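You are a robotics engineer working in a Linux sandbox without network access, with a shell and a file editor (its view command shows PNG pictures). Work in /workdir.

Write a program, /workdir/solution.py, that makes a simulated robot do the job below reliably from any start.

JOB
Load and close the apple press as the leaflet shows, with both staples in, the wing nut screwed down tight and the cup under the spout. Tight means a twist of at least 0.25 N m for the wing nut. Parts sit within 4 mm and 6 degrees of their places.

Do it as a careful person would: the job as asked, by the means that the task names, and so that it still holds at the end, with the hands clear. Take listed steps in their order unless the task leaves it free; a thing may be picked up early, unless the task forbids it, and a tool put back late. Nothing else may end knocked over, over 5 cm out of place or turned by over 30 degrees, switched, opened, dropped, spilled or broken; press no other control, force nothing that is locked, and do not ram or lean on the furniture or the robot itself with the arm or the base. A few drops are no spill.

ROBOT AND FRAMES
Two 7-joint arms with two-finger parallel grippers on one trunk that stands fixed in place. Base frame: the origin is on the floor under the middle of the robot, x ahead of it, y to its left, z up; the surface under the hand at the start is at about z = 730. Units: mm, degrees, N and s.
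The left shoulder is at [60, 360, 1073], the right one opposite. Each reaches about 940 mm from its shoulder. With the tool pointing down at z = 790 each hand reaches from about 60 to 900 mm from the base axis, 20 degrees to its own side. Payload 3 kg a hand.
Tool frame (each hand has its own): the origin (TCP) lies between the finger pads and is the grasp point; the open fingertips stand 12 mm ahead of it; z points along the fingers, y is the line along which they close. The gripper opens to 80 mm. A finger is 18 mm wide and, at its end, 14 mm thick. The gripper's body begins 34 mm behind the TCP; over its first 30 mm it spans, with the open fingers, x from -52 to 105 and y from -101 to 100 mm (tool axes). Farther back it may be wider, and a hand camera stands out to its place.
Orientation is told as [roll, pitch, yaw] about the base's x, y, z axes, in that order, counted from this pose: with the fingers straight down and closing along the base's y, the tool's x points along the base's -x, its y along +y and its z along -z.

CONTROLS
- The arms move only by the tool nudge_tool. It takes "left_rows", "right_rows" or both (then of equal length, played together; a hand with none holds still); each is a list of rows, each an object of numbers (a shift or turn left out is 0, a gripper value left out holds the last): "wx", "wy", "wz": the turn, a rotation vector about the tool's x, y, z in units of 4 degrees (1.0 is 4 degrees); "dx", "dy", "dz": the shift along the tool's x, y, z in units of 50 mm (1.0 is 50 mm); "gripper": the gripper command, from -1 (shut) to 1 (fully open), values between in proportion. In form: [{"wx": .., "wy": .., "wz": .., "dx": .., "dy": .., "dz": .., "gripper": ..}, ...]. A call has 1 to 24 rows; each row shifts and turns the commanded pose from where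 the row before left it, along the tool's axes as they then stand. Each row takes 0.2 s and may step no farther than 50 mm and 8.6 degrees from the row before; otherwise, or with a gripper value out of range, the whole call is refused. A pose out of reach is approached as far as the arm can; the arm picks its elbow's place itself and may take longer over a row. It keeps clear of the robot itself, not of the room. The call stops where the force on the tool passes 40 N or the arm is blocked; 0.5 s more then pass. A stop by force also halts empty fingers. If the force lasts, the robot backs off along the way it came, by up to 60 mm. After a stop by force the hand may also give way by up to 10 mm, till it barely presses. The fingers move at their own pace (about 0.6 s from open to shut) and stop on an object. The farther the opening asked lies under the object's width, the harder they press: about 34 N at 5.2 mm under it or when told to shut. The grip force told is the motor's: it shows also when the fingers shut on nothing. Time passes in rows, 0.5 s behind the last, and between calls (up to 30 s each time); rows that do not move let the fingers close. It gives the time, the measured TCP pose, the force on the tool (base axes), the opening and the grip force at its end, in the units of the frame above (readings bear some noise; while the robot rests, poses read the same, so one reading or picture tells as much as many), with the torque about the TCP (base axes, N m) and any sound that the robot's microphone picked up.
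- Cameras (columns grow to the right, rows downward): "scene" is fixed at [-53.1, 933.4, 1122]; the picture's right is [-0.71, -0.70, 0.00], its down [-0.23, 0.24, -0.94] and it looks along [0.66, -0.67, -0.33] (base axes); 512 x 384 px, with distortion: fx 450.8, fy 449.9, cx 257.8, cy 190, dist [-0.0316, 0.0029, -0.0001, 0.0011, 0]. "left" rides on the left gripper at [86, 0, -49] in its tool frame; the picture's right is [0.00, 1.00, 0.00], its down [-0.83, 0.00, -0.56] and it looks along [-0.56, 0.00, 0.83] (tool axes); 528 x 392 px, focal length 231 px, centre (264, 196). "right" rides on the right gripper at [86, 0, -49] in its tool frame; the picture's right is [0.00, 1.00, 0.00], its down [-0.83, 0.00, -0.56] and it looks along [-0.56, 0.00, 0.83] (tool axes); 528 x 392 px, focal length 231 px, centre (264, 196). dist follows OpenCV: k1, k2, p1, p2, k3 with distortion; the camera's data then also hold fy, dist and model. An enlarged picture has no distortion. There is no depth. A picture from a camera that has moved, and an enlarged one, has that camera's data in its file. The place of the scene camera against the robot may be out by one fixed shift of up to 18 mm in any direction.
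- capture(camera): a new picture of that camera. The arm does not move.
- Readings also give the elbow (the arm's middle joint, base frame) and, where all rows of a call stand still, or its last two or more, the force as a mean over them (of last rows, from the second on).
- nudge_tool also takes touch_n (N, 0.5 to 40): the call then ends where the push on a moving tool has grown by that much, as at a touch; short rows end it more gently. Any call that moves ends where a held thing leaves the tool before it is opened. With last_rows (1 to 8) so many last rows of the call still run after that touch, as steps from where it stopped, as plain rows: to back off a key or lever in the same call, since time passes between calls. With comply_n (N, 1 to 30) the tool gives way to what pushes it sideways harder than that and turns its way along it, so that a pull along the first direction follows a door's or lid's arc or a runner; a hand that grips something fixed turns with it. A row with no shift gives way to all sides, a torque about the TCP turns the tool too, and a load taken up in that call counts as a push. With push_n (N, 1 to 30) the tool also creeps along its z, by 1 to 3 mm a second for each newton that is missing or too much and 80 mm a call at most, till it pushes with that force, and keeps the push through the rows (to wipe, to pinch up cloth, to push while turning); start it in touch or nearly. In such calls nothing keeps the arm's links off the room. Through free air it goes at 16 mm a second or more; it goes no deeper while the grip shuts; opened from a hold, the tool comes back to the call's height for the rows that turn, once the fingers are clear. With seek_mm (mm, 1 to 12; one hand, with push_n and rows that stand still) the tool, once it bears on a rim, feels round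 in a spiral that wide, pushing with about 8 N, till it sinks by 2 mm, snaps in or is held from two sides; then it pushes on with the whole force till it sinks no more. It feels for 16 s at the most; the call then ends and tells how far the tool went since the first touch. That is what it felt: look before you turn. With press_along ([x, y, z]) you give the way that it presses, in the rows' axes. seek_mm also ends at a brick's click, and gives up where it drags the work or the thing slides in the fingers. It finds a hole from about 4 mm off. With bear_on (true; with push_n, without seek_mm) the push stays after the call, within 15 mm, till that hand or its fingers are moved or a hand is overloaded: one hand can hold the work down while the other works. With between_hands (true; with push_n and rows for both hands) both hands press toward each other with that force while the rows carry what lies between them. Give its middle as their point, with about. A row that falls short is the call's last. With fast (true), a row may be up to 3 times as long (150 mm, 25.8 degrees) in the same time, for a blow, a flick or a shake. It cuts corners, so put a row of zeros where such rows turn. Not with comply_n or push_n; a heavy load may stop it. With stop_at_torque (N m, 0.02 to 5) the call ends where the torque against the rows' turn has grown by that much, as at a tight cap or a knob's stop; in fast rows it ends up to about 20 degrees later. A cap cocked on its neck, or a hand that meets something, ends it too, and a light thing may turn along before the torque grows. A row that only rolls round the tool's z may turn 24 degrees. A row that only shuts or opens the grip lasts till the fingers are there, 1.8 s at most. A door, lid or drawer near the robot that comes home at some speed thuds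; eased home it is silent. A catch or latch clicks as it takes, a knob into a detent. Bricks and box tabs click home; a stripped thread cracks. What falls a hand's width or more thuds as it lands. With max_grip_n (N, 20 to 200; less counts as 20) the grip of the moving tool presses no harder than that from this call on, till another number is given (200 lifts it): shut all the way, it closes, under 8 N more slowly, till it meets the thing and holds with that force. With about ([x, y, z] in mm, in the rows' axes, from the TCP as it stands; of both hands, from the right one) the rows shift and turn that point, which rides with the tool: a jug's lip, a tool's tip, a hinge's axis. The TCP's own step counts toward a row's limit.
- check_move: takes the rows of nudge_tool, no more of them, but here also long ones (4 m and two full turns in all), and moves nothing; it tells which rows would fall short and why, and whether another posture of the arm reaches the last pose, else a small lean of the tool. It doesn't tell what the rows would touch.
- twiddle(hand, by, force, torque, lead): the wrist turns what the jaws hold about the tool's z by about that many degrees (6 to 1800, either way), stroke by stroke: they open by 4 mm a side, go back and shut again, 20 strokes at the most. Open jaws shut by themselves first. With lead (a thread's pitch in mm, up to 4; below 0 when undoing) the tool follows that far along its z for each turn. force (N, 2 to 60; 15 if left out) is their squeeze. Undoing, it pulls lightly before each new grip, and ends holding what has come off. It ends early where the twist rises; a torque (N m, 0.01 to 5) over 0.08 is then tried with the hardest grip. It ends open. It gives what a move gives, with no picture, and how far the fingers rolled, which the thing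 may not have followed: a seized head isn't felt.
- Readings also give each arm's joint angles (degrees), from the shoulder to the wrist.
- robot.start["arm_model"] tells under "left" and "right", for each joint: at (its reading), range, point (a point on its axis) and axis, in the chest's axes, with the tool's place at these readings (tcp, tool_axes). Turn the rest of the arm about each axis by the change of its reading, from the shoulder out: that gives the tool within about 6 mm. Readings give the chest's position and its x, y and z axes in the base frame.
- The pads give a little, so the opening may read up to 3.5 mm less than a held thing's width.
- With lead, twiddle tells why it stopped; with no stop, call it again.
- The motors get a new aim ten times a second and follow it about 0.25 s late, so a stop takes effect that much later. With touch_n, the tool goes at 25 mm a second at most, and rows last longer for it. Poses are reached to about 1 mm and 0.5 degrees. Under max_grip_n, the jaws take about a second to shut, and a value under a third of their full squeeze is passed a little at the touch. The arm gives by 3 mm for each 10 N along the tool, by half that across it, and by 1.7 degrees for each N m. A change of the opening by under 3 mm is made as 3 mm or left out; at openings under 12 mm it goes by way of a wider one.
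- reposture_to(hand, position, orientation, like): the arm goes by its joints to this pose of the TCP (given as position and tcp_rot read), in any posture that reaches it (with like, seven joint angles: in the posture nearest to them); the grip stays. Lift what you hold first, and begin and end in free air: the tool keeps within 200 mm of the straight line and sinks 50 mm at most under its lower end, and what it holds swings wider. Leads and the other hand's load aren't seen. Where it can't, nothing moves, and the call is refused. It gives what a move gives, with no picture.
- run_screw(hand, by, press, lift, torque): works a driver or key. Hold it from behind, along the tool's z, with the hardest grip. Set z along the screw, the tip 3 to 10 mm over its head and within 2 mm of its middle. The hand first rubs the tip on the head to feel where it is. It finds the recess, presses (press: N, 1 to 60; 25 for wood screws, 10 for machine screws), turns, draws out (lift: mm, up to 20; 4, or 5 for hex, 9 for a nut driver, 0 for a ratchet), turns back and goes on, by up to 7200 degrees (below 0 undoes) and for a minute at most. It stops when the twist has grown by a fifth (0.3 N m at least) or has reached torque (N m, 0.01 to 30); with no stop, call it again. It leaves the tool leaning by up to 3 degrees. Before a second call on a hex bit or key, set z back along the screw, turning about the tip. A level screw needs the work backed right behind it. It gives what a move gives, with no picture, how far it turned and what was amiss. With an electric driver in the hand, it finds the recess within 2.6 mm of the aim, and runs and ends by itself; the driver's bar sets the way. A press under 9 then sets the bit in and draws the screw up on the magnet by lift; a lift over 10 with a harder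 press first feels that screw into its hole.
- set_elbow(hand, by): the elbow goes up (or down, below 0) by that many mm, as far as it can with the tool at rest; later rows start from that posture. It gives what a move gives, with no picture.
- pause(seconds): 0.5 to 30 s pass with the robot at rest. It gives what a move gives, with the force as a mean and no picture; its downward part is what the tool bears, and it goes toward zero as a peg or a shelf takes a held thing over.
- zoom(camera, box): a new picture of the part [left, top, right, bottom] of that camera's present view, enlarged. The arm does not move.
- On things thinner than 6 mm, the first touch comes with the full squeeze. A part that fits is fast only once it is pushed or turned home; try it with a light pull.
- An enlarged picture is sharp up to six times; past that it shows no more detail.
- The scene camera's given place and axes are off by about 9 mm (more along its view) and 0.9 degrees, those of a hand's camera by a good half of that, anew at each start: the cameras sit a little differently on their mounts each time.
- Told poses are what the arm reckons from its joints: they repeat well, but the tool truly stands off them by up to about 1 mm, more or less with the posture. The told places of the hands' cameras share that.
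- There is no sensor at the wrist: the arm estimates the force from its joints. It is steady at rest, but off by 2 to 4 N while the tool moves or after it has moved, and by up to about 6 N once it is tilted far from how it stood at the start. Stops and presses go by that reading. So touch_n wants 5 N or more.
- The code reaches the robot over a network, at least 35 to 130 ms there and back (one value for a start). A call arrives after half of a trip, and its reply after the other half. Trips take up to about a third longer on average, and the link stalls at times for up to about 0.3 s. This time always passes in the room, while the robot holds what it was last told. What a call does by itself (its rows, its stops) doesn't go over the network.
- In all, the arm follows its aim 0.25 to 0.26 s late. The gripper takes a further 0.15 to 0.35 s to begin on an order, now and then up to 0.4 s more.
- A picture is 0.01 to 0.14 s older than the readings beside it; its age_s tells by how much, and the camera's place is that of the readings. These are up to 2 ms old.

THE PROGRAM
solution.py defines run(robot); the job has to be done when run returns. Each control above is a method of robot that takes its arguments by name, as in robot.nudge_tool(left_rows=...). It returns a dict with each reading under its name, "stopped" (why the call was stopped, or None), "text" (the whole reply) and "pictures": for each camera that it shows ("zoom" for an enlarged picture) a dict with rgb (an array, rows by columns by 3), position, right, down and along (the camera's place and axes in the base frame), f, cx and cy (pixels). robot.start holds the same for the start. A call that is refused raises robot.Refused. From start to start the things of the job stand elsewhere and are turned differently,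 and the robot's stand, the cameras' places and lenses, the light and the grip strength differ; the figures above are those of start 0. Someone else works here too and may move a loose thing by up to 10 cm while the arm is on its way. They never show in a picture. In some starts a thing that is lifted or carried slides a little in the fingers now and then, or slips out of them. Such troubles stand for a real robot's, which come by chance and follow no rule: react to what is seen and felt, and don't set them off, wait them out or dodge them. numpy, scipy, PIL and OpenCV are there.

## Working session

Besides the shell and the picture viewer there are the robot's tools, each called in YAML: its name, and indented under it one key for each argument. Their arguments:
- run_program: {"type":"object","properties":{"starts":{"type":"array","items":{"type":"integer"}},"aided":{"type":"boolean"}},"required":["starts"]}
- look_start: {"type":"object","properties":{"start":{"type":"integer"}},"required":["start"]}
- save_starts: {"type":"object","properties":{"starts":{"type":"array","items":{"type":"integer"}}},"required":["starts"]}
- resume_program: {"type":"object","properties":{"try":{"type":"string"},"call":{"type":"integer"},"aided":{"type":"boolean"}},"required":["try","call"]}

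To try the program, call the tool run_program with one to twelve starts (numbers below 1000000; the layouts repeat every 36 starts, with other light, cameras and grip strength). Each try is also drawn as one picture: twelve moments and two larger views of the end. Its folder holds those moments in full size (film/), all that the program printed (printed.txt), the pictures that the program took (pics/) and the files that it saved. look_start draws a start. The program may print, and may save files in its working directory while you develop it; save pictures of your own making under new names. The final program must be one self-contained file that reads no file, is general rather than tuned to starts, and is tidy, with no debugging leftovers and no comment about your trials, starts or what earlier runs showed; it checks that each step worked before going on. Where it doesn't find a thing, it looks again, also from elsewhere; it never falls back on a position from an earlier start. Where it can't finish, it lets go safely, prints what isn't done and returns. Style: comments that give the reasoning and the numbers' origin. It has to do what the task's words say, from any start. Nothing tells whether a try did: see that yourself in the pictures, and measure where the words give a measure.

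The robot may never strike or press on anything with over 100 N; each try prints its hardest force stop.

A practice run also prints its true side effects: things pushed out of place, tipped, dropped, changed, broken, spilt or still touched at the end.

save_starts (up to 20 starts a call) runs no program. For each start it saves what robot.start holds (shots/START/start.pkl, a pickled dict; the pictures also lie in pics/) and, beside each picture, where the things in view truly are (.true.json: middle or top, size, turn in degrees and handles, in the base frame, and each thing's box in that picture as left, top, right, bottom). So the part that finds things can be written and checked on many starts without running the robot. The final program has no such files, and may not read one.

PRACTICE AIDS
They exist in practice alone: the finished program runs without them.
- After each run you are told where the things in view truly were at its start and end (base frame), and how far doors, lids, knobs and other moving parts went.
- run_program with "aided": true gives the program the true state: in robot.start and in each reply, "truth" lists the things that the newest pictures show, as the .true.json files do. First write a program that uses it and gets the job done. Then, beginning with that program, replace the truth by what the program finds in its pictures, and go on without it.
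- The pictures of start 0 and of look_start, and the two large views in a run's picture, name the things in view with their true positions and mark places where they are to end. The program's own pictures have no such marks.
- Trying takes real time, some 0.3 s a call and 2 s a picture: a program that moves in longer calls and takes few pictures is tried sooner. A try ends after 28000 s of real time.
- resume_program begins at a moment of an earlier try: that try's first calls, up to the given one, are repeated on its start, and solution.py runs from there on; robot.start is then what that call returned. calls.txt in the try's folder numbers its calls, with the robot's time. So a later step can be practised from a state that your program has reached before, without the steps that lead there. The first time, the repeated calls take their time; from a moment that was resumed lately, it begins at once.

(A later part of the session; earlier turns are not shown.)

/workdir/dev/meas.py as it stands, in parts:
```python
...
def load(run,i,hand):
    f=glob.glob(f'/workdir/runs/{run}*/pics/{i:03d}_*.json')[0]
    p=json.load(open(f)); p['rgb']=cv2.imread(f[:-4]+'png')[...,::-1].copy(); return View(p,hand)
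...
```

```bash
cd /workdir; cat dev/lib0.py; cat dev/geo.py; cat dev/meas.py; cat dev/lay.py; cat tmp/p1.py; cat tmp/mo.py; ls runs runs/* | head -80; ls shots/0 shots/0/pics
```

```text
import numpy as np, cv2, pickle, time
from scipy.spatial.transform import Rotation as Rot
R0=np.diag([-1.,1.,-1.])
def rz(a): return Rot.from_euler('z',a,degrees=True).as_matrix()
def ry(a): return Rot.from_euler('y',a,degrees=True).as_matrix()
def rx(a): return Rot.from_euler('x',a,degrees=True).as_matrix()
def from_rpy(r): return Rot.from_euler('xyz',r,degrees=True).as_matrix()@R0
def to_rpy(R): return Rot.from_matrix(R@R0).as_euler('xyz',degrees=True)
CAM=np.array([86.,0,-49])
class B:
    def __init__(s,robot):
        s.r=robot; s.last=robot.start; s.n=0
    def pose(s,h):
        return np.array(s.last[h+'_position'],float),from_rpy(s.last[h+'_tcp_rot'])
    def call(s,name,**k):
        r=getattr(s.r,name)(**k); s.n+=1
        if 'left_position' in r: s.last=r
        return r
    def rows(s,p,R,p1,R1,step=45,turn=8,grip=None):
        rv=Rot.from_matrix(R.T@R1).as_rotvec(degrees=True)
        n=max(1,int(np.ceil(max(np.linalg.norm(p1-p)/step,np.linalg.norm(rv)/turn))))
        out=[];Rc=R.copy();dR=Rot.from_rotvec(rv/n,degrees=True).as_matrix()
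        for i in range(n):
            d=Rc.T@(p1-p)/n/50; w=rv/n/4
            row=dict(dx=d[0],dy=d[1],dz=d[2],wx=w[0],wy=w[1],wz=w[2])
            row={k:float(v) for k,v in row.items()}
            if grip is not None: row['gripper']=grip
            out.append(row);Rc=Rc@dR
        return out
    def move(s,h,p1,R1=None,step=45,turn=8,grip=None,**k):
        p,R=s.pose(h)
        if R1 is None:R1=R
        p1=np.array(p1,float)
        rows=s.rows(p,R,p1,R1,step,turn,grip)
        for i in range(0,len(rows),24):
            r=s.call('nudge_tool',**{h+'_rows':rows[i:i+24]},**k)
            if r['stopped']: print('stopped',r['stopped']);break
        p,R=s.pose(h)
        print(s.n,h,'err',np.round(p-p1,1),np.round(Rot.from_matrix(R@R1.T).as_rotvec(degrees=True),1),r[h+'_joint angles'],r[h+'_wrist_force'])
        return r
    def look(s,h,target,dist,yaw,elev,**k):
        # camera axis heading yaw, elev degrees below the horizon
        R=rz(yaw)@ry(-(55.8-elev))@R0
        al=R@np.array([-0.562,0,0.827])
        c=np.array(target,float)-al*dist
        return s.move(h,c-R@CAM,R,**k)
    def zoom(s,h,pt,z,pic=None):
        p,R=s.pose(h)
        d=R.T@(np.array(pt,float)-p)-CAM
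        x=d[1];y=d@[-0.827,0,-0.562];w=d@[-0.562,0,0.827]
        u,v=264+230.7*x/w,196+230.7*y/w
        a,b=264/z,196/z
        u=min(max(u,a),528-a);v=min(max(v,b),392-b)
        return s.call('zoom',camera=h,box=[int(u-a),int(v-b),int(u+a),int(v+b)])['pictures']['zoom']
def T(robot,name):
    return [t for t in robot.start['truth'] if t['name']==name]
import numpy as np, cv2
from scipy.spatial import ConvexHull
from scipy.spatial.transform import Rotation as Rot
def rot(v): return Rot.from_rotvec(v,degrees=True).as_matrix()
def frame(p=(0,0,0),R=np.eye(3)):
    T=np.eye(4);T[:3,:3]=R;T[:3,3]=p;return T
def planar(x,y,z,yaw): return frame((x,y,z),rot([0,0,yaw]))
def apply(T,P): return np.asarray(P)@T[:3,:3].T+T[:3,3]
inv=np.linalg.inv
class Solid:
    def __init__(s,V,stuff=None):
        h=ConvexHull(V); s.V=np.asarray(V,float)[h.vertices]; s.stuff=stuff
        eq=h.equations
        s.planes=eq[np.unique(np.round(eq,4),axis=0,return_index=True)[1]]
        E=[]
        for i,(tri,nb) in enumerate(zip(h.simplices,h.neighbors)):
            for k,j in enumerate(nb):
                if j>i and eq[i,:3]@eq[j,:3]<0.99999:
                    a,b=np.delete(tri,k); E.append([h.points[a],h.points[b],eq[i,:3],eq[j,:3]])
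        s.E=np.array(E)
        s.mid=s.V.mean(0); s.rad=np.linalg.norm(s.V-s.mid,axis=1).max()
def box(x0,x1,y0,y1,z0,z1): return np.array([[x,y,z] for x in (x0,x1) for y in (y0,y1) for z in (z0,z1)],float)
def circle(r,z,x=0,y=0,n=40):
    a=np.arange(n)*2*np.pi/n
    return np.c_[x+r*np.cos(a),y+r*np.sin(a),np.full(n,float(z))]
def lathe(prof,x=0,y=0,n=40): return np.vstack([circle(r,z,x,y,n) for r,z in prof])
def dee(r,y0,z,n=17):
    a=np.linspace(np.arcsin(y0/r),np.pi-np.arcsin(y0/r),n)
    return np.c_[r*np.cos(a),r*np.sin(a),np.full(n,float(z))]
class Model:
    def __init__(s,solids,marks=()):
        s.solids=solids
        E=[x.E for x in solids]
        for m in marks:
            up=np.tile([0,0,1.],(len(m),1))
            E.append(np.stack([m,np.roll(m,1,0),up,up*[0,0,0]],1))
        s.E=np.vstack(E)
        s.own=np.concatenate([np.full(len(e),i) for i,e in enumerate(E)])
    def hides(s,eye,P,slack=0.4):
        out=np.zeros(len(P),bool); D=P-eye; L=np.linalg.norm(D,axis=1); U=D/L[:,None]
        for so in s.solids:
            m=so.mid-eye
            k=np.nonzero(~out&(m@m-(U@m)**2<so.rad**2))[0]
            if not len(k): continue
            n=so.planes[:,:3]; d=n@eye+so.planes[:,3]+0.15; q=U[k]@n.T
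            with np.errstate(divide='ignore',invalid='ignore'): t=-d/q
            t0=np.where(q<0,t,0).max(1); t1=np.minimum(np.where(q>0,t,1e9).min(1),L[k]-slack)
            out[k]=t0<t1
        return out
    def outline(s,eye,gap):
        A,B,n1,n2=s.E.transpose(1,0,2)
        f1=((eye-A)*n1).sum(1)>0; f2=((eye-A)*n2).sum(1)>0
        use=np.nonzero((f1!=f2)|(f1&f2&((n1*n2).sum(1)<0.7)))[0]
        L=np.linalg.norm(B-A,axis=1)[use]
        ends=np.cumsum(L); at=np.arange(gap/2,ends[-1],gap); k=np.searchsorted(ends,at)
        e=use[k]; D=(B-A)[e]/L[k,None]; P=B[e]-D*(ends[k]-at)[:,None]
        ok=~s.hides(eye,P)
        return P[ok],D[ok],e[ok]
class View:
    def __init__(s,pic,hand):
        s.hand=hand; s.rgb=pic['rgb']; s.f=pic['f']; s.c=np.array([pic['cx'],pic['cy']])-0.5
        s.told=frame(pic['position'],Rot.from_matrix(np.array([pic['right'],pic['down'],pic['along']]).T).as_matrix())
        l=np.log(cv2.GaussianBlur(s.rgb.astype(np.float32),(0,0),0.8)+12)
        s.feat=np.dstack([l.mean(2),1.5*(l[...,0]-l[...,1]),1.5*(l[...,1]-l[...,2])])
    def pose(s,he): return s.told@frame(he[:3],rot(he[3:6]))
    def project(s,P,he):
        Q=apply(inv(s.pose(he)),P); return Q[:,:2]/Q[:,2:]*s.f+s.c
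def sample(img,uv):
    uv=uv.astype(np.float32); sh=uv.shape[:-1]; uv=uv.reshape(sh[0],-1,2)
    return cv2.remap(img,uv[...,0],uv[...,1],cv2.INTER_LINEAR,borderMode=cv2.BORDER_REPLICATE).reshape(sh+img.shape[2:])
def find_edges(v,uv,tan,reach):
    nor=tan[:,::-1]*[1,-1]; k=int(reach)+3; s=np.arange(-k,k+1.)
    g=uv[:,None,None]+s[None,:,None,None]*nor[:,None,None]+np.array([-2,0,2.])[None,None,:,None]*tan[:,None,None]
    pr=sample(v.feat,g).mean(2)
    G=np.linalg.norm(pr[:,2:]-pr[:,:-2],axis=2)
    a,b,c=G[:,:-2],G[:,1:-1],G[:,2:]; s=s[2:-2]
    sc=np.where((b>=a)&(b>c),np.sqrt(b)*np.exp(-0.5*(s/(0.7*reach))**2),0)
    j=sc.argmax(1); i=np.arange(len(j)); a,b,c=a[i,j],b[i,j],c[i,j]
    off=s[j]+np.clip(0.5*(a-c)/np.minimum(a-2*b+c,-1e-6),-.5,.5)
    w=np.clip((b-0.04)/0.12,0,1)*(sc[i,j]>0)
    return uv+off[:,None]*nor,nor,w
import sys,glob,json,pickle; sys.path.insert(0,'/workdir/dev')
from geo import *
def load(run,i,hand):
    f=glob.glob(f'/workdir/runs/{run}*/pics/{i:03d}_*.json')[0]
    p=json.load(open(f)); p['rgb']=cv2.imread(f[:-4]+'png')[...,::-1].copy(); return View(p,hand)
def mk(name,d):
    if name=='stand':
        return Model([Solid(box(-110,190,-110,110,0,d['tb'])),Solid(lathe([(d['Rr'],d['zf']),(d['Rr'],d['zb'])],n=48)),Solid(lathe([(d['Rd'],d['zf']),(d['Rd'],d['zd'])],n=48)),
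            Solid(lathe([(d['rs'],d['zd']),(d['rs'],d['zs']-2),(d['rs']-2,d['zs'])],n=24)),
            Solid(box(100,d['xs'],-d['ws'],d['ws'],d['zs0'],d['zs1']))],
            [circle(d['r1'],d['tb']+.3,d['xr']),circle(d['r2'],d['tb']+.3,d['xr']),circle(d['Ri'],d['zr'],n=48),circle(d['Rr'],d['zr']+.01,n=48)])
    if name=='basket':
        so=[Solid(apply(planar(0,0,0,90+k*d['pitch']),box(d['ri'],d['ro'],-d['w'],d['w'],0,d['hb']))) for k in range(-5,6)]
        so+=[Solid(box(d['l0'],d['l1'],d['ly0'],d['ly1'],d['lz0'],d['lz1'])*[s,1,1]) for s in (1,-1)]
        return Model(so,[circle(d['hr'],d['lz1']+.2,s*d['hx'],d['hy'],16) for s in (1,-1)])
    if name=='holder':
        so=[Solid(box(-d['ha'],d['ha'],-d['hl'],d['hl'],0,d['hh'])),Solid(box(-d['fa'],d['fa'],-d['fl'],d['fl'],0,d['fh']))]
        for y in (-31,31):
            so+=[Solid(box(-4,4,y-16,y+16,d['hh'],d['sb'])),Solid(box(-d['tt'],d['tt'],y-d['tw'],y+d['tw'],d['sb'],d['st']))]
        return Model(so)
    if name=='cup':
        return Model([Solid(lathe([(d['c0'],0),(d['c1'],44)]))],[circle(d['c2'],44.2)])
    if name=='board':
        return Model([Solid(np.vstack([dee(d['br'],d['by'],0),dee(d['br'],d['by'],d['bt'])])),Solid(box(-d['kx'],d['kx'],d['k0'],d['k1'],d['bt'],28))])
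    if name=='plate':
        return Model([Solid(lathe([(44,0),(44,d['pt'])])),Solid(lathe([(d['ph'],d['pt']),(d['ph'],20)]))],[circle(d['pi'],20.2)])
    if name=='nut':
        X=lambda P,z:P[:,[2,0,1]]+[0,0,z]
        return Model([Solid(lathe([(18,0),(18,30)]))]+[Solid(X(lathe([(r,s*a),(r,s*b)],n=20),d['nz'])) for s in(1,-1) for r,a,b in [(d['nr'],17,d['nk']),(d['nR'],d['nk'],58)]],[circle(d['ni'],30.2)])
    if name=='bag':
        return Model([Solid(np.vstack([dee(d['gr']-d['gi%d'%k],d['gy']+d['gf%d'%k],z,25) for k,z in enumerate([0,6,20,54,66,71,74])]))])
def draw(v,items,he,scale=2):
    im=cv2.resize(v.rgb,None,fx=scale,fy=scale,interpolation=cv2.INTER_CUBIC)[...,::-1].copy()
    im=(255*(im/255.)**0.7).astype(np.uint8)
    for m,T in items:
        P,D,e=m.outline(apply(inv(T),v.pose(he)[:3,3]),1.5)
        for u in v.project(apply(T,P),he): cv2.circle(im,tuple(int(x) for x in np.round(((u+.5)*scale-.5)*4)),3,(0,255,0),-1,cv2.LINE_AA,2)
    return im
def fit(obs,d,free,pri,reaches):
    # obs: (view,name); d: dict with dims, poses name_x.., hand-eye
    def he(d,h): return np.array([d[h+str(i)] for i in range(6)])
    def pose(d,n): return planar(d[n+'_x'],d[n+'_y'],d['z'],d[n+'_a'])
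    d0=dict(d)
    for reach in reaches:
        names={n for v,n in obs}; M={n:mk(n,d) for n in names}; S=[]
        for v,n in obs:
            T=pose(d,n);h=he(d,v.hand);eye=apply(inv(T),v.pose(h)[:3,3]); dist=np.linalg.norm(eye)
            P,D,e=M[n].outline(eye,5*dist/v.f)
            uv=v.project(apply(T,P),h); t=v.project(apply(T,P+.1*D),h)-uv; t/=np.linalg.norm(t,axis=1)[:,None]
            ok=((uv>6)&(uv<[522,386])).all(1); P,D,e,uv,t=P[ok],D[ok],e[ok],uv[ok],t[ok]
            q,nor,w=find_edges(v,uv,t,max(2,reach*v.f/dist))
            # keep every sample as a mix of its edge's two ends, so that it follows a change of size
            A,B=M[n].E[e,0],M[n].E[e,1]; lam=np.linalg.norm(P-A,axis=1)/np.linalg.norm(B-A,axis=1)
            S.append((v,n,A,B,lam,q,nor,w,dist/v.f))
        from scipy.spatial import cKDTree
        def res(dd,key=None):
            out=[];cache={}
            for v,n,A,B,lam,q,nor,w,mm in S:
                if key is not None and '_' not in key and not key.startswith(('left','right')) and key!='z':
                    if n not in cache:
                        V=mk(n,dd).E[:,:2].reshape(-1,3); cache[n]=(V,cKDTree(V))
                    V,tr=cache[n]; A=V[tr.query(A)[1]];B=V[tr.query(B)[1]]
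                P=A+lam[:,None]*(B-A)
                out.append(((v.project(apply(pose(dd,n),P),he(dd,v.hand))-q)*nor).sum(1)*mm)
            return np.concatenate(out)
        r=res(d); J=np.array([(res({**d,k:d[k]+.01},k)-r)/.01 for k in free]).T; w0=np.concatenate([s[7] for s in S])
        x=np.zeros(len(free)); pw=np.array([1/pri.get(k,5)**2 for k in free]); off=np.array([d[k]-d0[k] for k in free])
        for _ in range(8):
            w=w0/(1+((r+J@x)/(reach/3))**2)**2
            x=-np.linalg.solve(J.T@(J*w[:,None])+np.diag(pw),J.T@(w*r)+pw*off)
        for k,dx in zip(free,x): d[k]+=dx
    print('median res',np.median(np.abs(r+J@x)[w0>.5]))
    return d,he,pose
D=dict(tb=14,Rr=104,Ri=100,zr=92,zb=72,zf=78,zd=82,Rd=73,rs=8,zs=248,xs=130,ws=12,zs0=74,zs1=86,r1=28.5,r2=31,xr=147,
 pitch=16,ri=75,ro=83,w=8.6,hb=88,l0=84,l1=104,ly0=4,ly1=19,lz0=58,lz1=72,hr=4,hx=95,hy=11,
 ha=15,hl=55,hh=34,fa=24,fl=57,fh=5,sb=40,tt=3,tw=12,st=64,c0=22,c1=26,c2=23.5,br=73.5,by=2,bt=12,kx=20,k0=32,k1=48,pt=6,ph=18,pi=9,nz=20,nr=6,nR=8,nk=45,ni=8,
 gr=72,gy=15,z=730)
for k,(a,b) in enumerate([(4,3),(1,1),(0,0),(0,0),(2,1),(5,3),(10,7)]): D['gi%d'%k]=a;D['gf%d'%k]=b
for h in ('left','right'):
    for i in range(6): D[h+str(i)]=0.
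def setp(d,n,x,y,a,c=(0,0)):
    p=apply(planar(x,y,0,a),[-c[0],-c[1],0]); d[n+'_x'],d[n+'_y'],d[n+'_a']=p[0],p[1],a
import sys,pickle; sys.path.insert(0,'/workdir/dev')
from press import *
KN={'press stand':(STAND,(40,0)),'basket half':(BASKET,(0,44)),'pomace bag':(BAG,(0,43.5)),'press board':(BOARD,(0,37.7)),'basket staple':(STAPLE,(0,0)),'press block':(BLOCK,(0,0)),'thrust plate':(PLATE,(0,0)),'juice cup':(CUP,(0,0)),'wing nut':(NUT,(0,0)),'staple holder':(HOLDER,(0,0)),'leaflet':(LEAFLET,(0,0))}
def thing(t):
    k,c=KN[t['name']]
    return Thing(k,upright(t['centre'][0],t['centre'][1],t['foot_top_z'][0],t['yaw'])@frame((-c[0],-c[1],0)))
L=pickle.load(open('/workdir/tmp/layouts.pkl','rb'))
def layout(i):
    th=[thing(t) for t in L[i%36]]
    st=[t for t in th if t.kind is STAPLE]
    if len(st)==2:
        p=(st[0].pose[:3,3]+st[1].pose[:3,3])/2; th.append(Thing(HOLDER,upright(p[0],p[1],730,yaw_of(st[0].pose))))
    return th,pickle.load(open(f'/workdir/shots/{i}/start.pkl','rb'))
import sys,time; sys.path.insert(0,'/workdir/dev')
from lay import *
for i in map(int,sys.argv[1:]):
    t0=time.time()
    th,start=layout(i); pl=Planner({h:Arm(start,h) for h in HANDS}); stand=[t for t in th if t.kind is STAND][0]
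    out=[]
    for step in leaflet_steps():
        todo=list(step)
        while todo:
            kind=todo[0].kind; cand=[t for t in th if t.kind is kind and t.place is None]
            if not cand: break
            rel=Relief(th); cache={}
            def without(t):
                if t not in cache: cache[t]=Relief([x for x in th if x is not t])
                return cache[t]
            goals=[Goal(stand.pose@p,pc,stand.pose) for pc in todo for p in pc.poses()]
            gives=pl.gives(kind,goals,kind.grips,rel)
            takes={t:pl.takes(t.pose,kind.grips,rel) for t in cand}
            plans=pl.route([p for t in cand for p in pl.pair(t,takes[t],gives)],without)
            if plans:
                p=plans[0]; out.append(f"{kind.name[:4]}:{p.hand[0]}{p.grip.lean}/{p.cost:.1f}")
                t,g=p.thing,p.goal
            else:
                t=cand[0];g=goals[0]
                mt=min([c for o,c in takes[t].values()],default=99); mg=min([c for v in gives.values() for _,c in v],default=99)
                out.append(f"{kind.name[:4].upper()}[take {mt:.1f} give {mg:.1f}]")
            t.pose=g.pose;t.place=g.place;todo.remove(g.place)
    print(i,round(time.time()-t0),' '.join(out),flush=True)
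import sys,cv2,glob,numpy as np
# usage: mo.py run cols scale idx...
run=glob.glob(f'/workdir/runs/{sys.argv[1]}*')[0];cols=int(sys.argv[2]);sc=float(sys.argv[3])
idx=[]
for a in sys.argv[4:]:
    if '-' in a: x,y=a.split('-');idx+=range(int(x),int(y)+1)
    else: idx.append(int(a))
ims=[]
for i in idx:
    for f in sorted(glob.glob(f'{run}/pics/{i:03d}_*.png')):
        im=cv2.resize(cv2.imread(f),(int(528*sc),int(392*sc)),interpolation=cv2.INTER_CUBIC)
        cv2.putText(im,f.split('/')[-1][:-4],(3,14),0,0.5,(0,255,255),1);ims.append(im)
while len(ims)%cols: ims.append(np.zeros_like(ims[0]))
cv2.imwrite('/workdir/tmp/a.png',np.vstack([np.hstack(ims[i:i+cols]) for i in range(0,len(ims),cols)]))
runs:
002_start1
003_start3
005_start3
006_start3
007_start3
008_start3
009_start3
010_start3

runs/002_start1:
pics

runs/003_start3:
calls.txt
film
film.png
pics
printed.txt
solution.py

runs/005_start3:
calls.txt
film
film.png
pics
printed.txt
solution.py

runs/006_start3:
calls.txt
film
film.png
pics
printed.txt
solution.py

runs/007_start3:
calls.txt
film
film.png
pics
printed.txt
solution.py

runs/008_start3:
calls.txt
film
film.png
pics
printed.txt
solution.py

runs/009_start3:
calls.txt
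film
film.png
grip.pkl
pics
printed.txt
solution.py

runs/010_start3:
calls.txt
film
film.png
pics
printed.txt
solution.py
shots/0:
pics
start.pkl

shots/0/pics:
000_left.json
000_left.png
000_left.true.json
000_right.json
000_right.png
000_right.true.json
000_scene.json
000_scene.png
000_scene.true.json
```

View /workdir/start0/pics/000_scene.png

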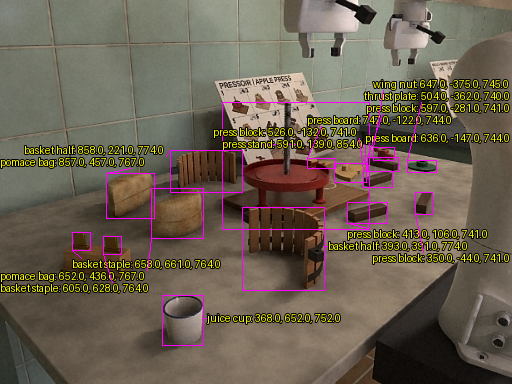

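View /workdir/start0/pics/000_left.png

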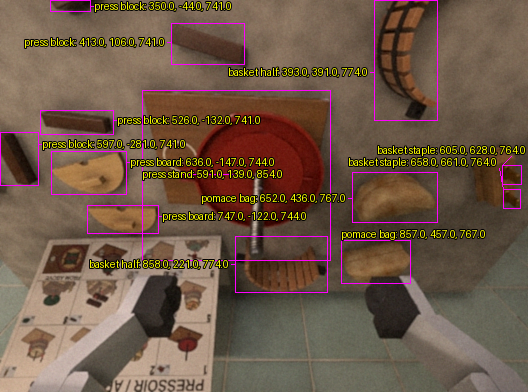

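View /workdir/start0/pics/000_right.png

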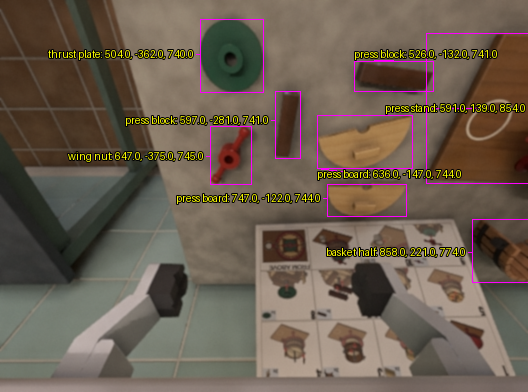

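```bash
cd /workdir; for r in runs/0*; do echo $r; ls $r/pics | grep png | tr '\n' ' '; echo; done; cat runs/003_start3/solution.py | sed -n 56,120p
```

```text
runs/002_start1
000_left.png 000_right.png 000_scene.png 
runs/003_start3
000_left.png 000_right.png 000_scene.png 001_zoom.png 002_zoom.png 003_zoom.png 004_zoom.png 005_zoom.png 
runs/005_start3
000_left.png 000_right.png 000_scene.png 002_right.png 
runs/006_start3
000_left.png 000_right.png 000_scene.png 002_right.png 003_zoom.png 004_zoom.png 005_zoom.png 006_zoom.png 007_zoom.png 008_zoom.png 009_zoom.png 010_zoom.png 011_zoom.png 012_zoom.png 013_zoom.png 014_zoom.png 
runs/007_start3
000_left.png 000_right.png 000_scene.png 002_zoom.png 003_zoom.png 004_zoom.png 005_zoom.png 006_zoom.png 007_zoom.png 008_zoom.png 009_zoom.png 010_zoom.png 011_zoom.png 012_zoom.png 013_zoom.png 
runs/008_start3
000_left.png 000_right.png 000_scene.png 005_zoom.png 007_zoom.png 009_zoom.png 012_zoom.png 014_zoom.png 018_zoom.png 020_zoom.png 023_zoom.png 025_zoom.png 028_zoom.png 030_zoom.png 032_zoom.png 035_zoom.png 037_zoom.png 039_zoom.png 042_zoom.png 044_zoom.png 046_zoom.png 049_zoom.png 051_zoom.png 053_zoom.png 056_zoom.png 058_zoom.png 060_zoom.png 063_zoom.png 065_zoom.png 
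runs/009_start3
000_left.png 000_right.png 000_scene.png 006_zoom.png 008_zoom.png 010_zoom.png 013_zoom.png 015_zoom.png 018_zoom.png 
runs/010_start3
000_left.png 000_right.png 000_scene.png 
```

```bash
cd /workdir; python3 tmp/mo.py 007 3 1 2-13
```

```text
(no output)
```

View /workdir/tmp/a.png

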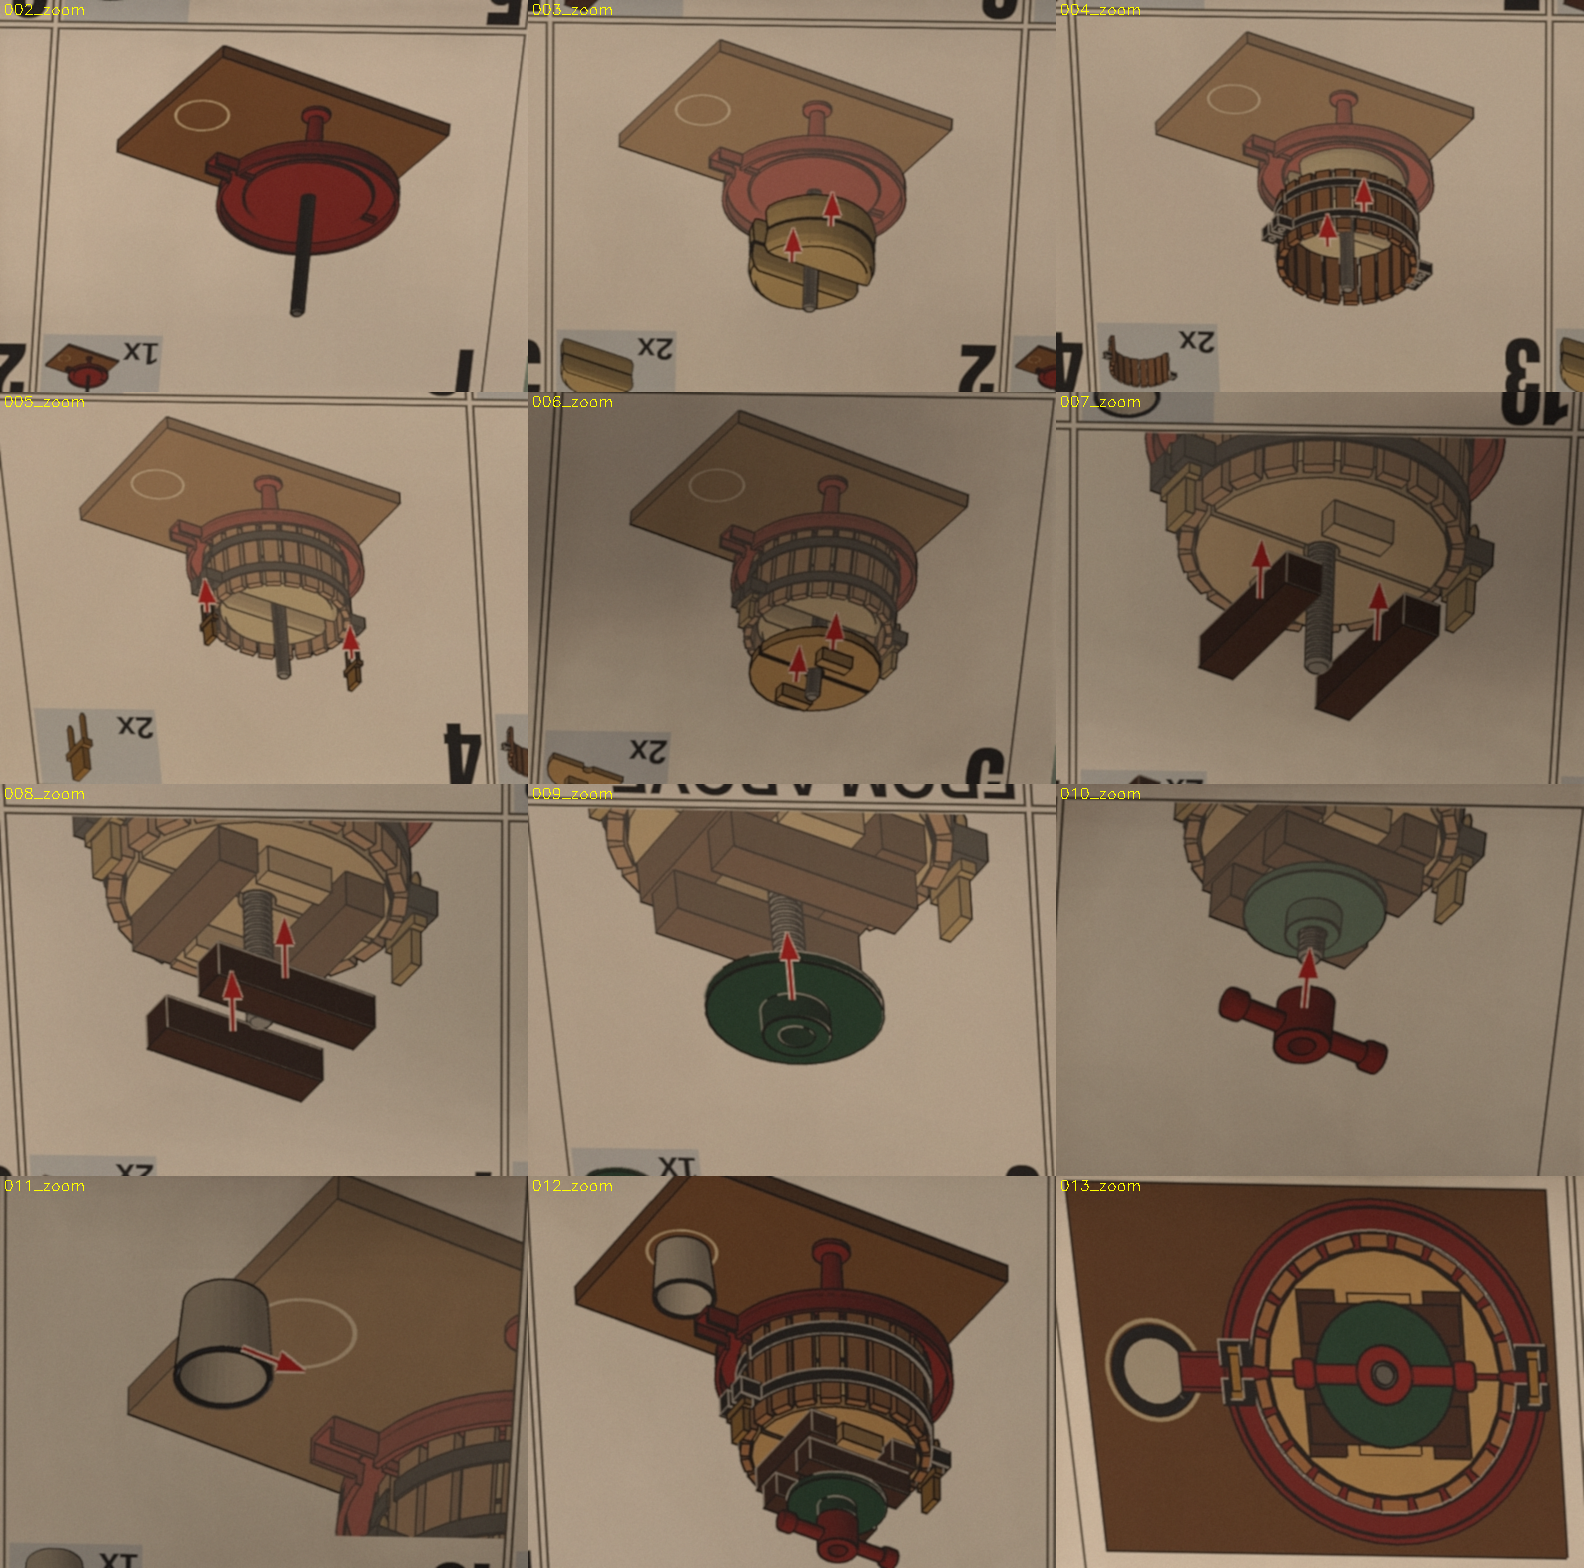

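```bash
cd /workdir; python3 - <<'E'
import cv2,numpy as np,json,pickle
ims=[]
for i in [1,2,5,7,8,11,13,16,19,24,27,30]:
    im=cv2.imread(f'shots/{i}/pics/000_scene.png'); j=json.load(open(f'shots/{i}/pics/000_scene.json'))
    im=(255*(im/255.)**0.75).astype(np.uint8)
    cv2.putText(im,f"{i} {np.round(j['position'])}",(3,14),0,0.5,(0,255,255),1); ims.append(im)
cv2.imwrite('tmp/a.png',np.vstack([np.hstack(ims[i:i+3]) for i in range(0,12,3)]))
L=pickle.load(open('tmp/layouts.pkl','rb'))
for i in range(36):
    print(i,[ (t['centre'],t['yaw'],t['size']) for t in L[i] if t['name']=='leaflet'], len(L[i]))
E
ls runs/003_start3; cat runs/003_start3/printed.txt | head -40
```

```text
0 [] 16
1 [] 16
2 [] 16
3 [] 16
4 [] 16
5 [] 16
6 [] 16
7 [] 16
8 [] 16
9 [] 16
10 [] 16
11 [] 16
12 [] 16
13 [] 16
14 [] 16
15 [] 16
16 [] 16
17 [] 16
18 [] 16
19 [] 16
20 [] 15
21 [] 16
22 [] 16
23 [] 16
24 [] 16
25 [] 16
26 [] 16
27 [] 16
28 [] 16
29 [] 16
30 [] 16
31 [] 16
32 [] 15
33 [] 16
34 [] 16
35 [] 16
calls.txt
film
film.png
pics
printed.txt
solution.py
3.57 times; it has an f, cx and cy of its own
{'position': array([ 279.2,   33.7, 1930.9]), 'right': array([-0.0764, -0.9971,  0.    ]), 'down': array([-0.9834,  0.0754, -0.1648]), 'along': array([ 0.1643, -0.0126, -0.9863]), 'f': 1064.7, 'cx': 161.5, 'cy': 652.5, 'age_s': 0.071, 'rgb': (384, 512, 3)}
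```

View /workdir/tmp/a.png

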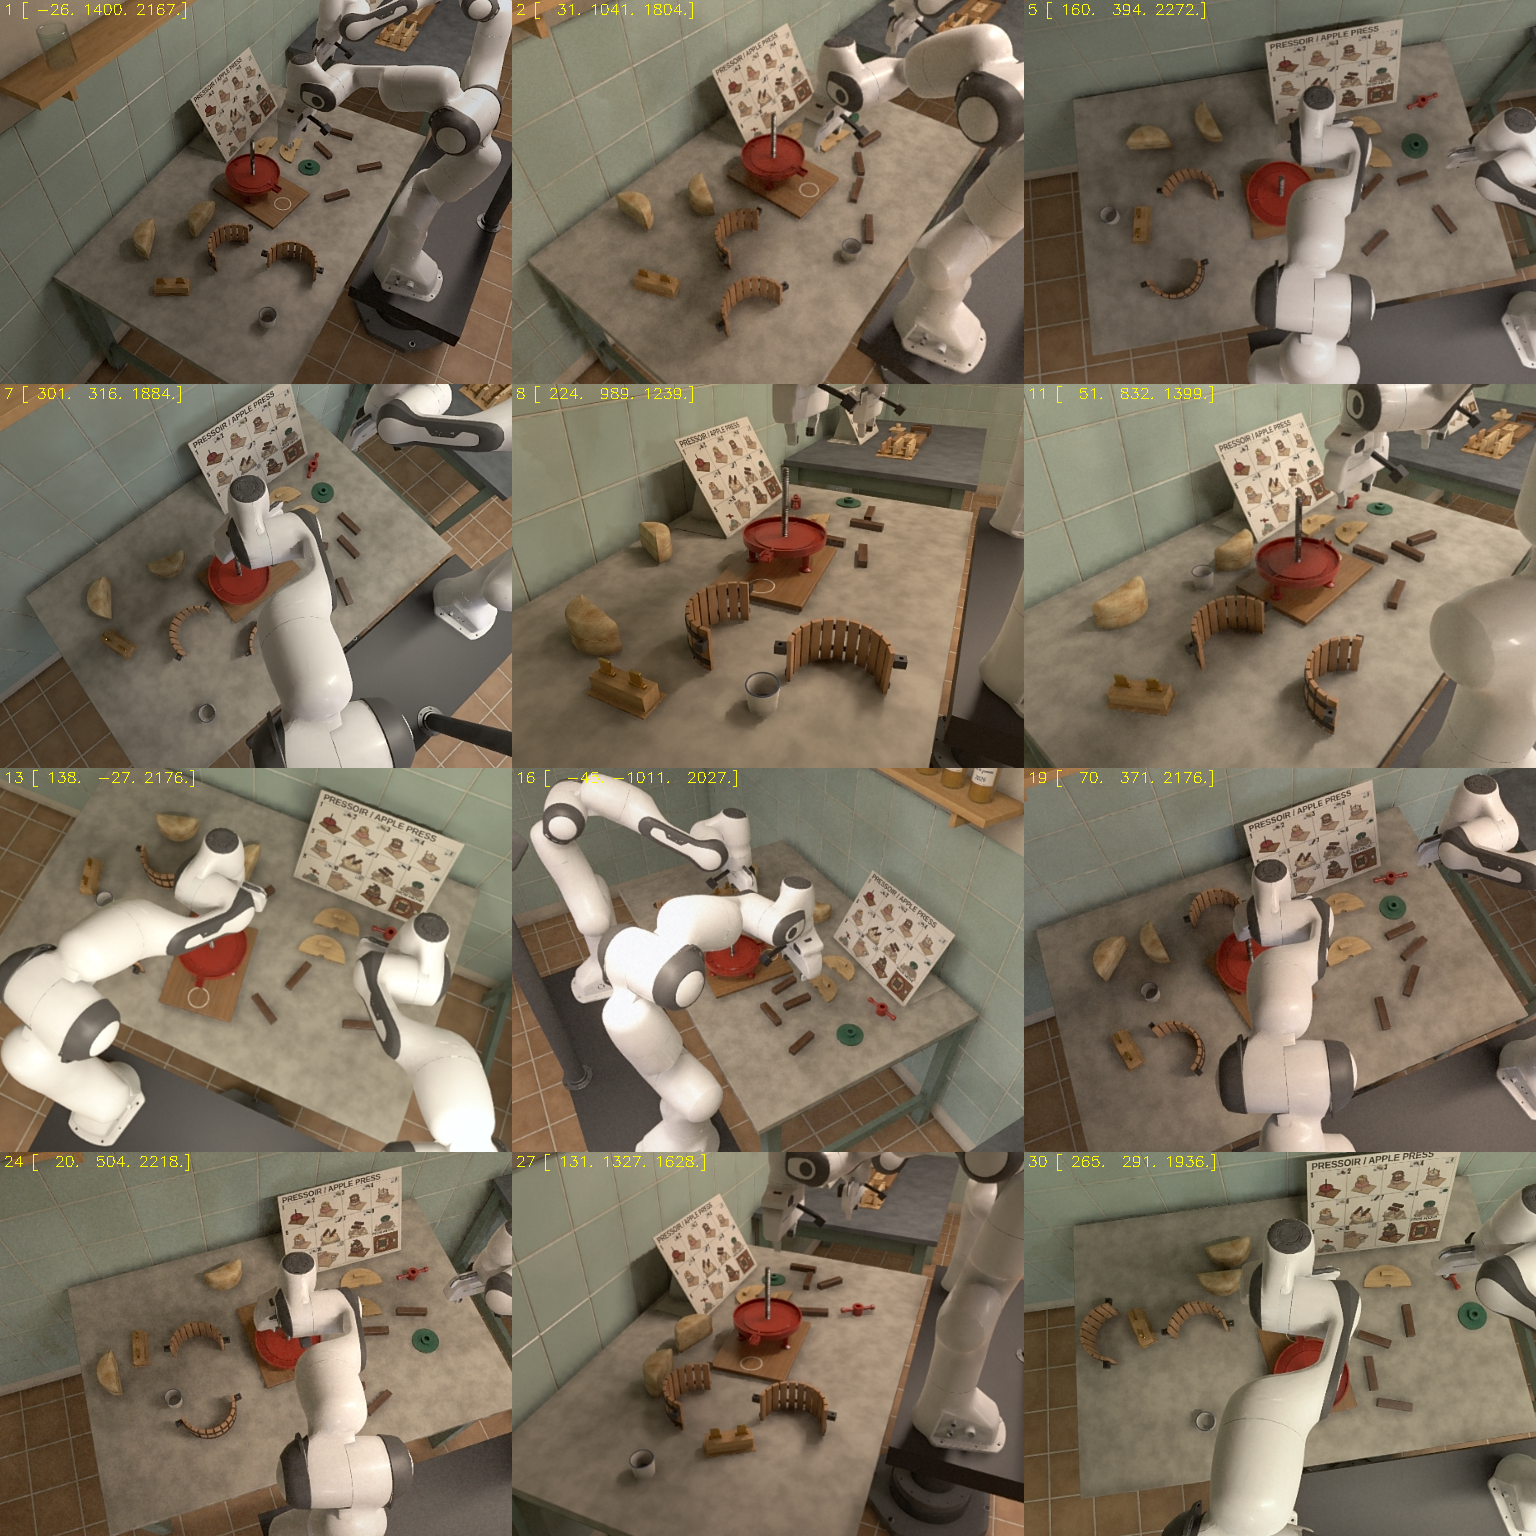

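```bash
cd /workdir; head -c 1500 runs/010_start3/calls.txt; echo; cat runs/009_start3/pics/006_zoom.json; python3 - <<'E'
import json,numpy as np,glob,pickle
def ray(i,u,v):
    j=json.load(open(f'shots/{i}/pics/000_scene.json'))
    d=np.array(j['along'])+(u-j['cx'])/j['f']*np.array(j['right'])+(v-j['cy'])/j['f']*np.array(j['down'])
    return np.array(j['position']),d
for i,u,v in [(1,72,100),(16,955-512,818-768)]:
    p,d=ray(i,u,v)
    for x in (1030,1080): print(i,x,np.round(p+d*(x-p[0])/d[0]))
for i,pts in [(24,[(68,1298-1152),(108,1510-1152)]),(30,[(1074-1024,1222-1152),(1080-1024,1497-1152)]),(5,[(1073-1024,98),(1092-1024,353),(1438-1024,40),(1515-1024,275)])]:
    for u,v in pts:
        p,d=ray(i,u,v); print('corner',i,np.round(p+d*(730-p[2])/d[2]))
for f in glob.glob('shots/*/pics/*.true.json'):
    for t in json.load(open(f)) if isinstance(json.load(open(f)),list) else json.load(open(f))['things']:
        if t['name'] not in ('press stand','basket half','pomace bag','press board','basket staple','press block','thrust plate','juice cup','wing nut'): print(f,t)
s=pickle.load(open('shots/3/start.pkl','rb')); print(s.keys()); print(s['text'][:1500])
E
```

```text
1 6.0 s reposture_to
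2 7.4 s nudge_tool
3 8.1 s nudge_tool
4 8.9 s nudge_tool
5 9.7 s nudge_tool
6 10.4 s nudge_tool
7 11.2 s nudge_tool
8 12.0 s nudge_tool
9 12.7 s nudge_tool
10 13.5 s nudge_tool
11 14.8 s nudge_tool
12 16.0 s nudge_tool
13 17.1 s nudge_tool
14 18.3 s nudge_tool
15 19.5 s nudge_tool
16 19.5 s check_move
17 19.6 s check_move
18 21.1 s nudge_tool
19 22.3 s nudge_tool
20 23.4 s pause
21 24.9 s nudge_tool
22 27.1 s set_elbow

{"position": [560.3, 279.7, 1114.2], "right": [1.0, -0.0012, 0.0003], "down": [-0.0004, -0.0823, 0.9966], "along": [-0.0012, -0.9966, -0.0823], "f": 553.7, "cx": 264.0, "cy": 185.2, "age_s": 0.019}1 1030 [1030.  661. 1256.]
1 1080 [1080.  626. 1213.]
16 1030 [1030. -146. 1349.]
16 1080 [1080. -106. 1317.]
corner 24 [1025.  876.  730.]
corner 24 [298. 864. 730.]
corner 30 [1058.  865.  730.]
corner 30 [206. 860. 730.]
corner 5 [1024.  951.  730.]
corner 5 [192. 956. 730.]
corner 5 [1014. -319.  730.]
corner 5 [ 184. -336.  730.]
dict_keys(['stopped', 'text', 'time_s', 'left_position', 'left_tcp_rot', 'left_wrist_force', 'left_wrist_torque', 'left_grip_width', 'left_grip_force', 'left_joint angles', 'left_elbow', 'right_position', 'right_tcp_rot', 'right_wrist_force', 'right_wrist_torque', 'right_grip_width', 'right_grip_force', 'right_joint angles', 'right_elbow', 'chest position', 'chest axes', 'pictures', 'arm_model'])
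time_s: 0.0
left_position: [566.1, 132.8, 1050.1]
left_tcp_rot: [-0.1, -0.1, 0.1]
left_wrist_force: [0.0, 0.0, 0.0]
left_wrist_torque: [0.0, 0.0, 0.0]
left_grip_width: 80.0
left_grip_force: 0.1
left_joint angles: [18.4, 2.3, 5.8, 118.9, -0.2, 58.6, 24.4]
left_elbow: [146.9, 322.0, 1385.1]
right_position: [501.7, -268.8, 1008.9]
right_tcp_rot: [0.0, 0.0, 0.0]
right_wrist_force: [0.0, 0.0, 0.0]
right_wrist_torque: [0.0, 0.0, 0.0]
right_grip_width: 80.0
right_grip_force: 0.1
right_joint angles: [6.4, -12.0, 5.2, 141.9, 1.4, 50.0, 10.6]
right_elbow: [74.2, -351.0, 1399.0]
chest position: [-0.1, 0.0, 1073.0]
chest axes: [[1.0, 0.0004, 0.0], [-0.0004, 1.0, 0.0], [0.0, 0.0, 1.0]]
```

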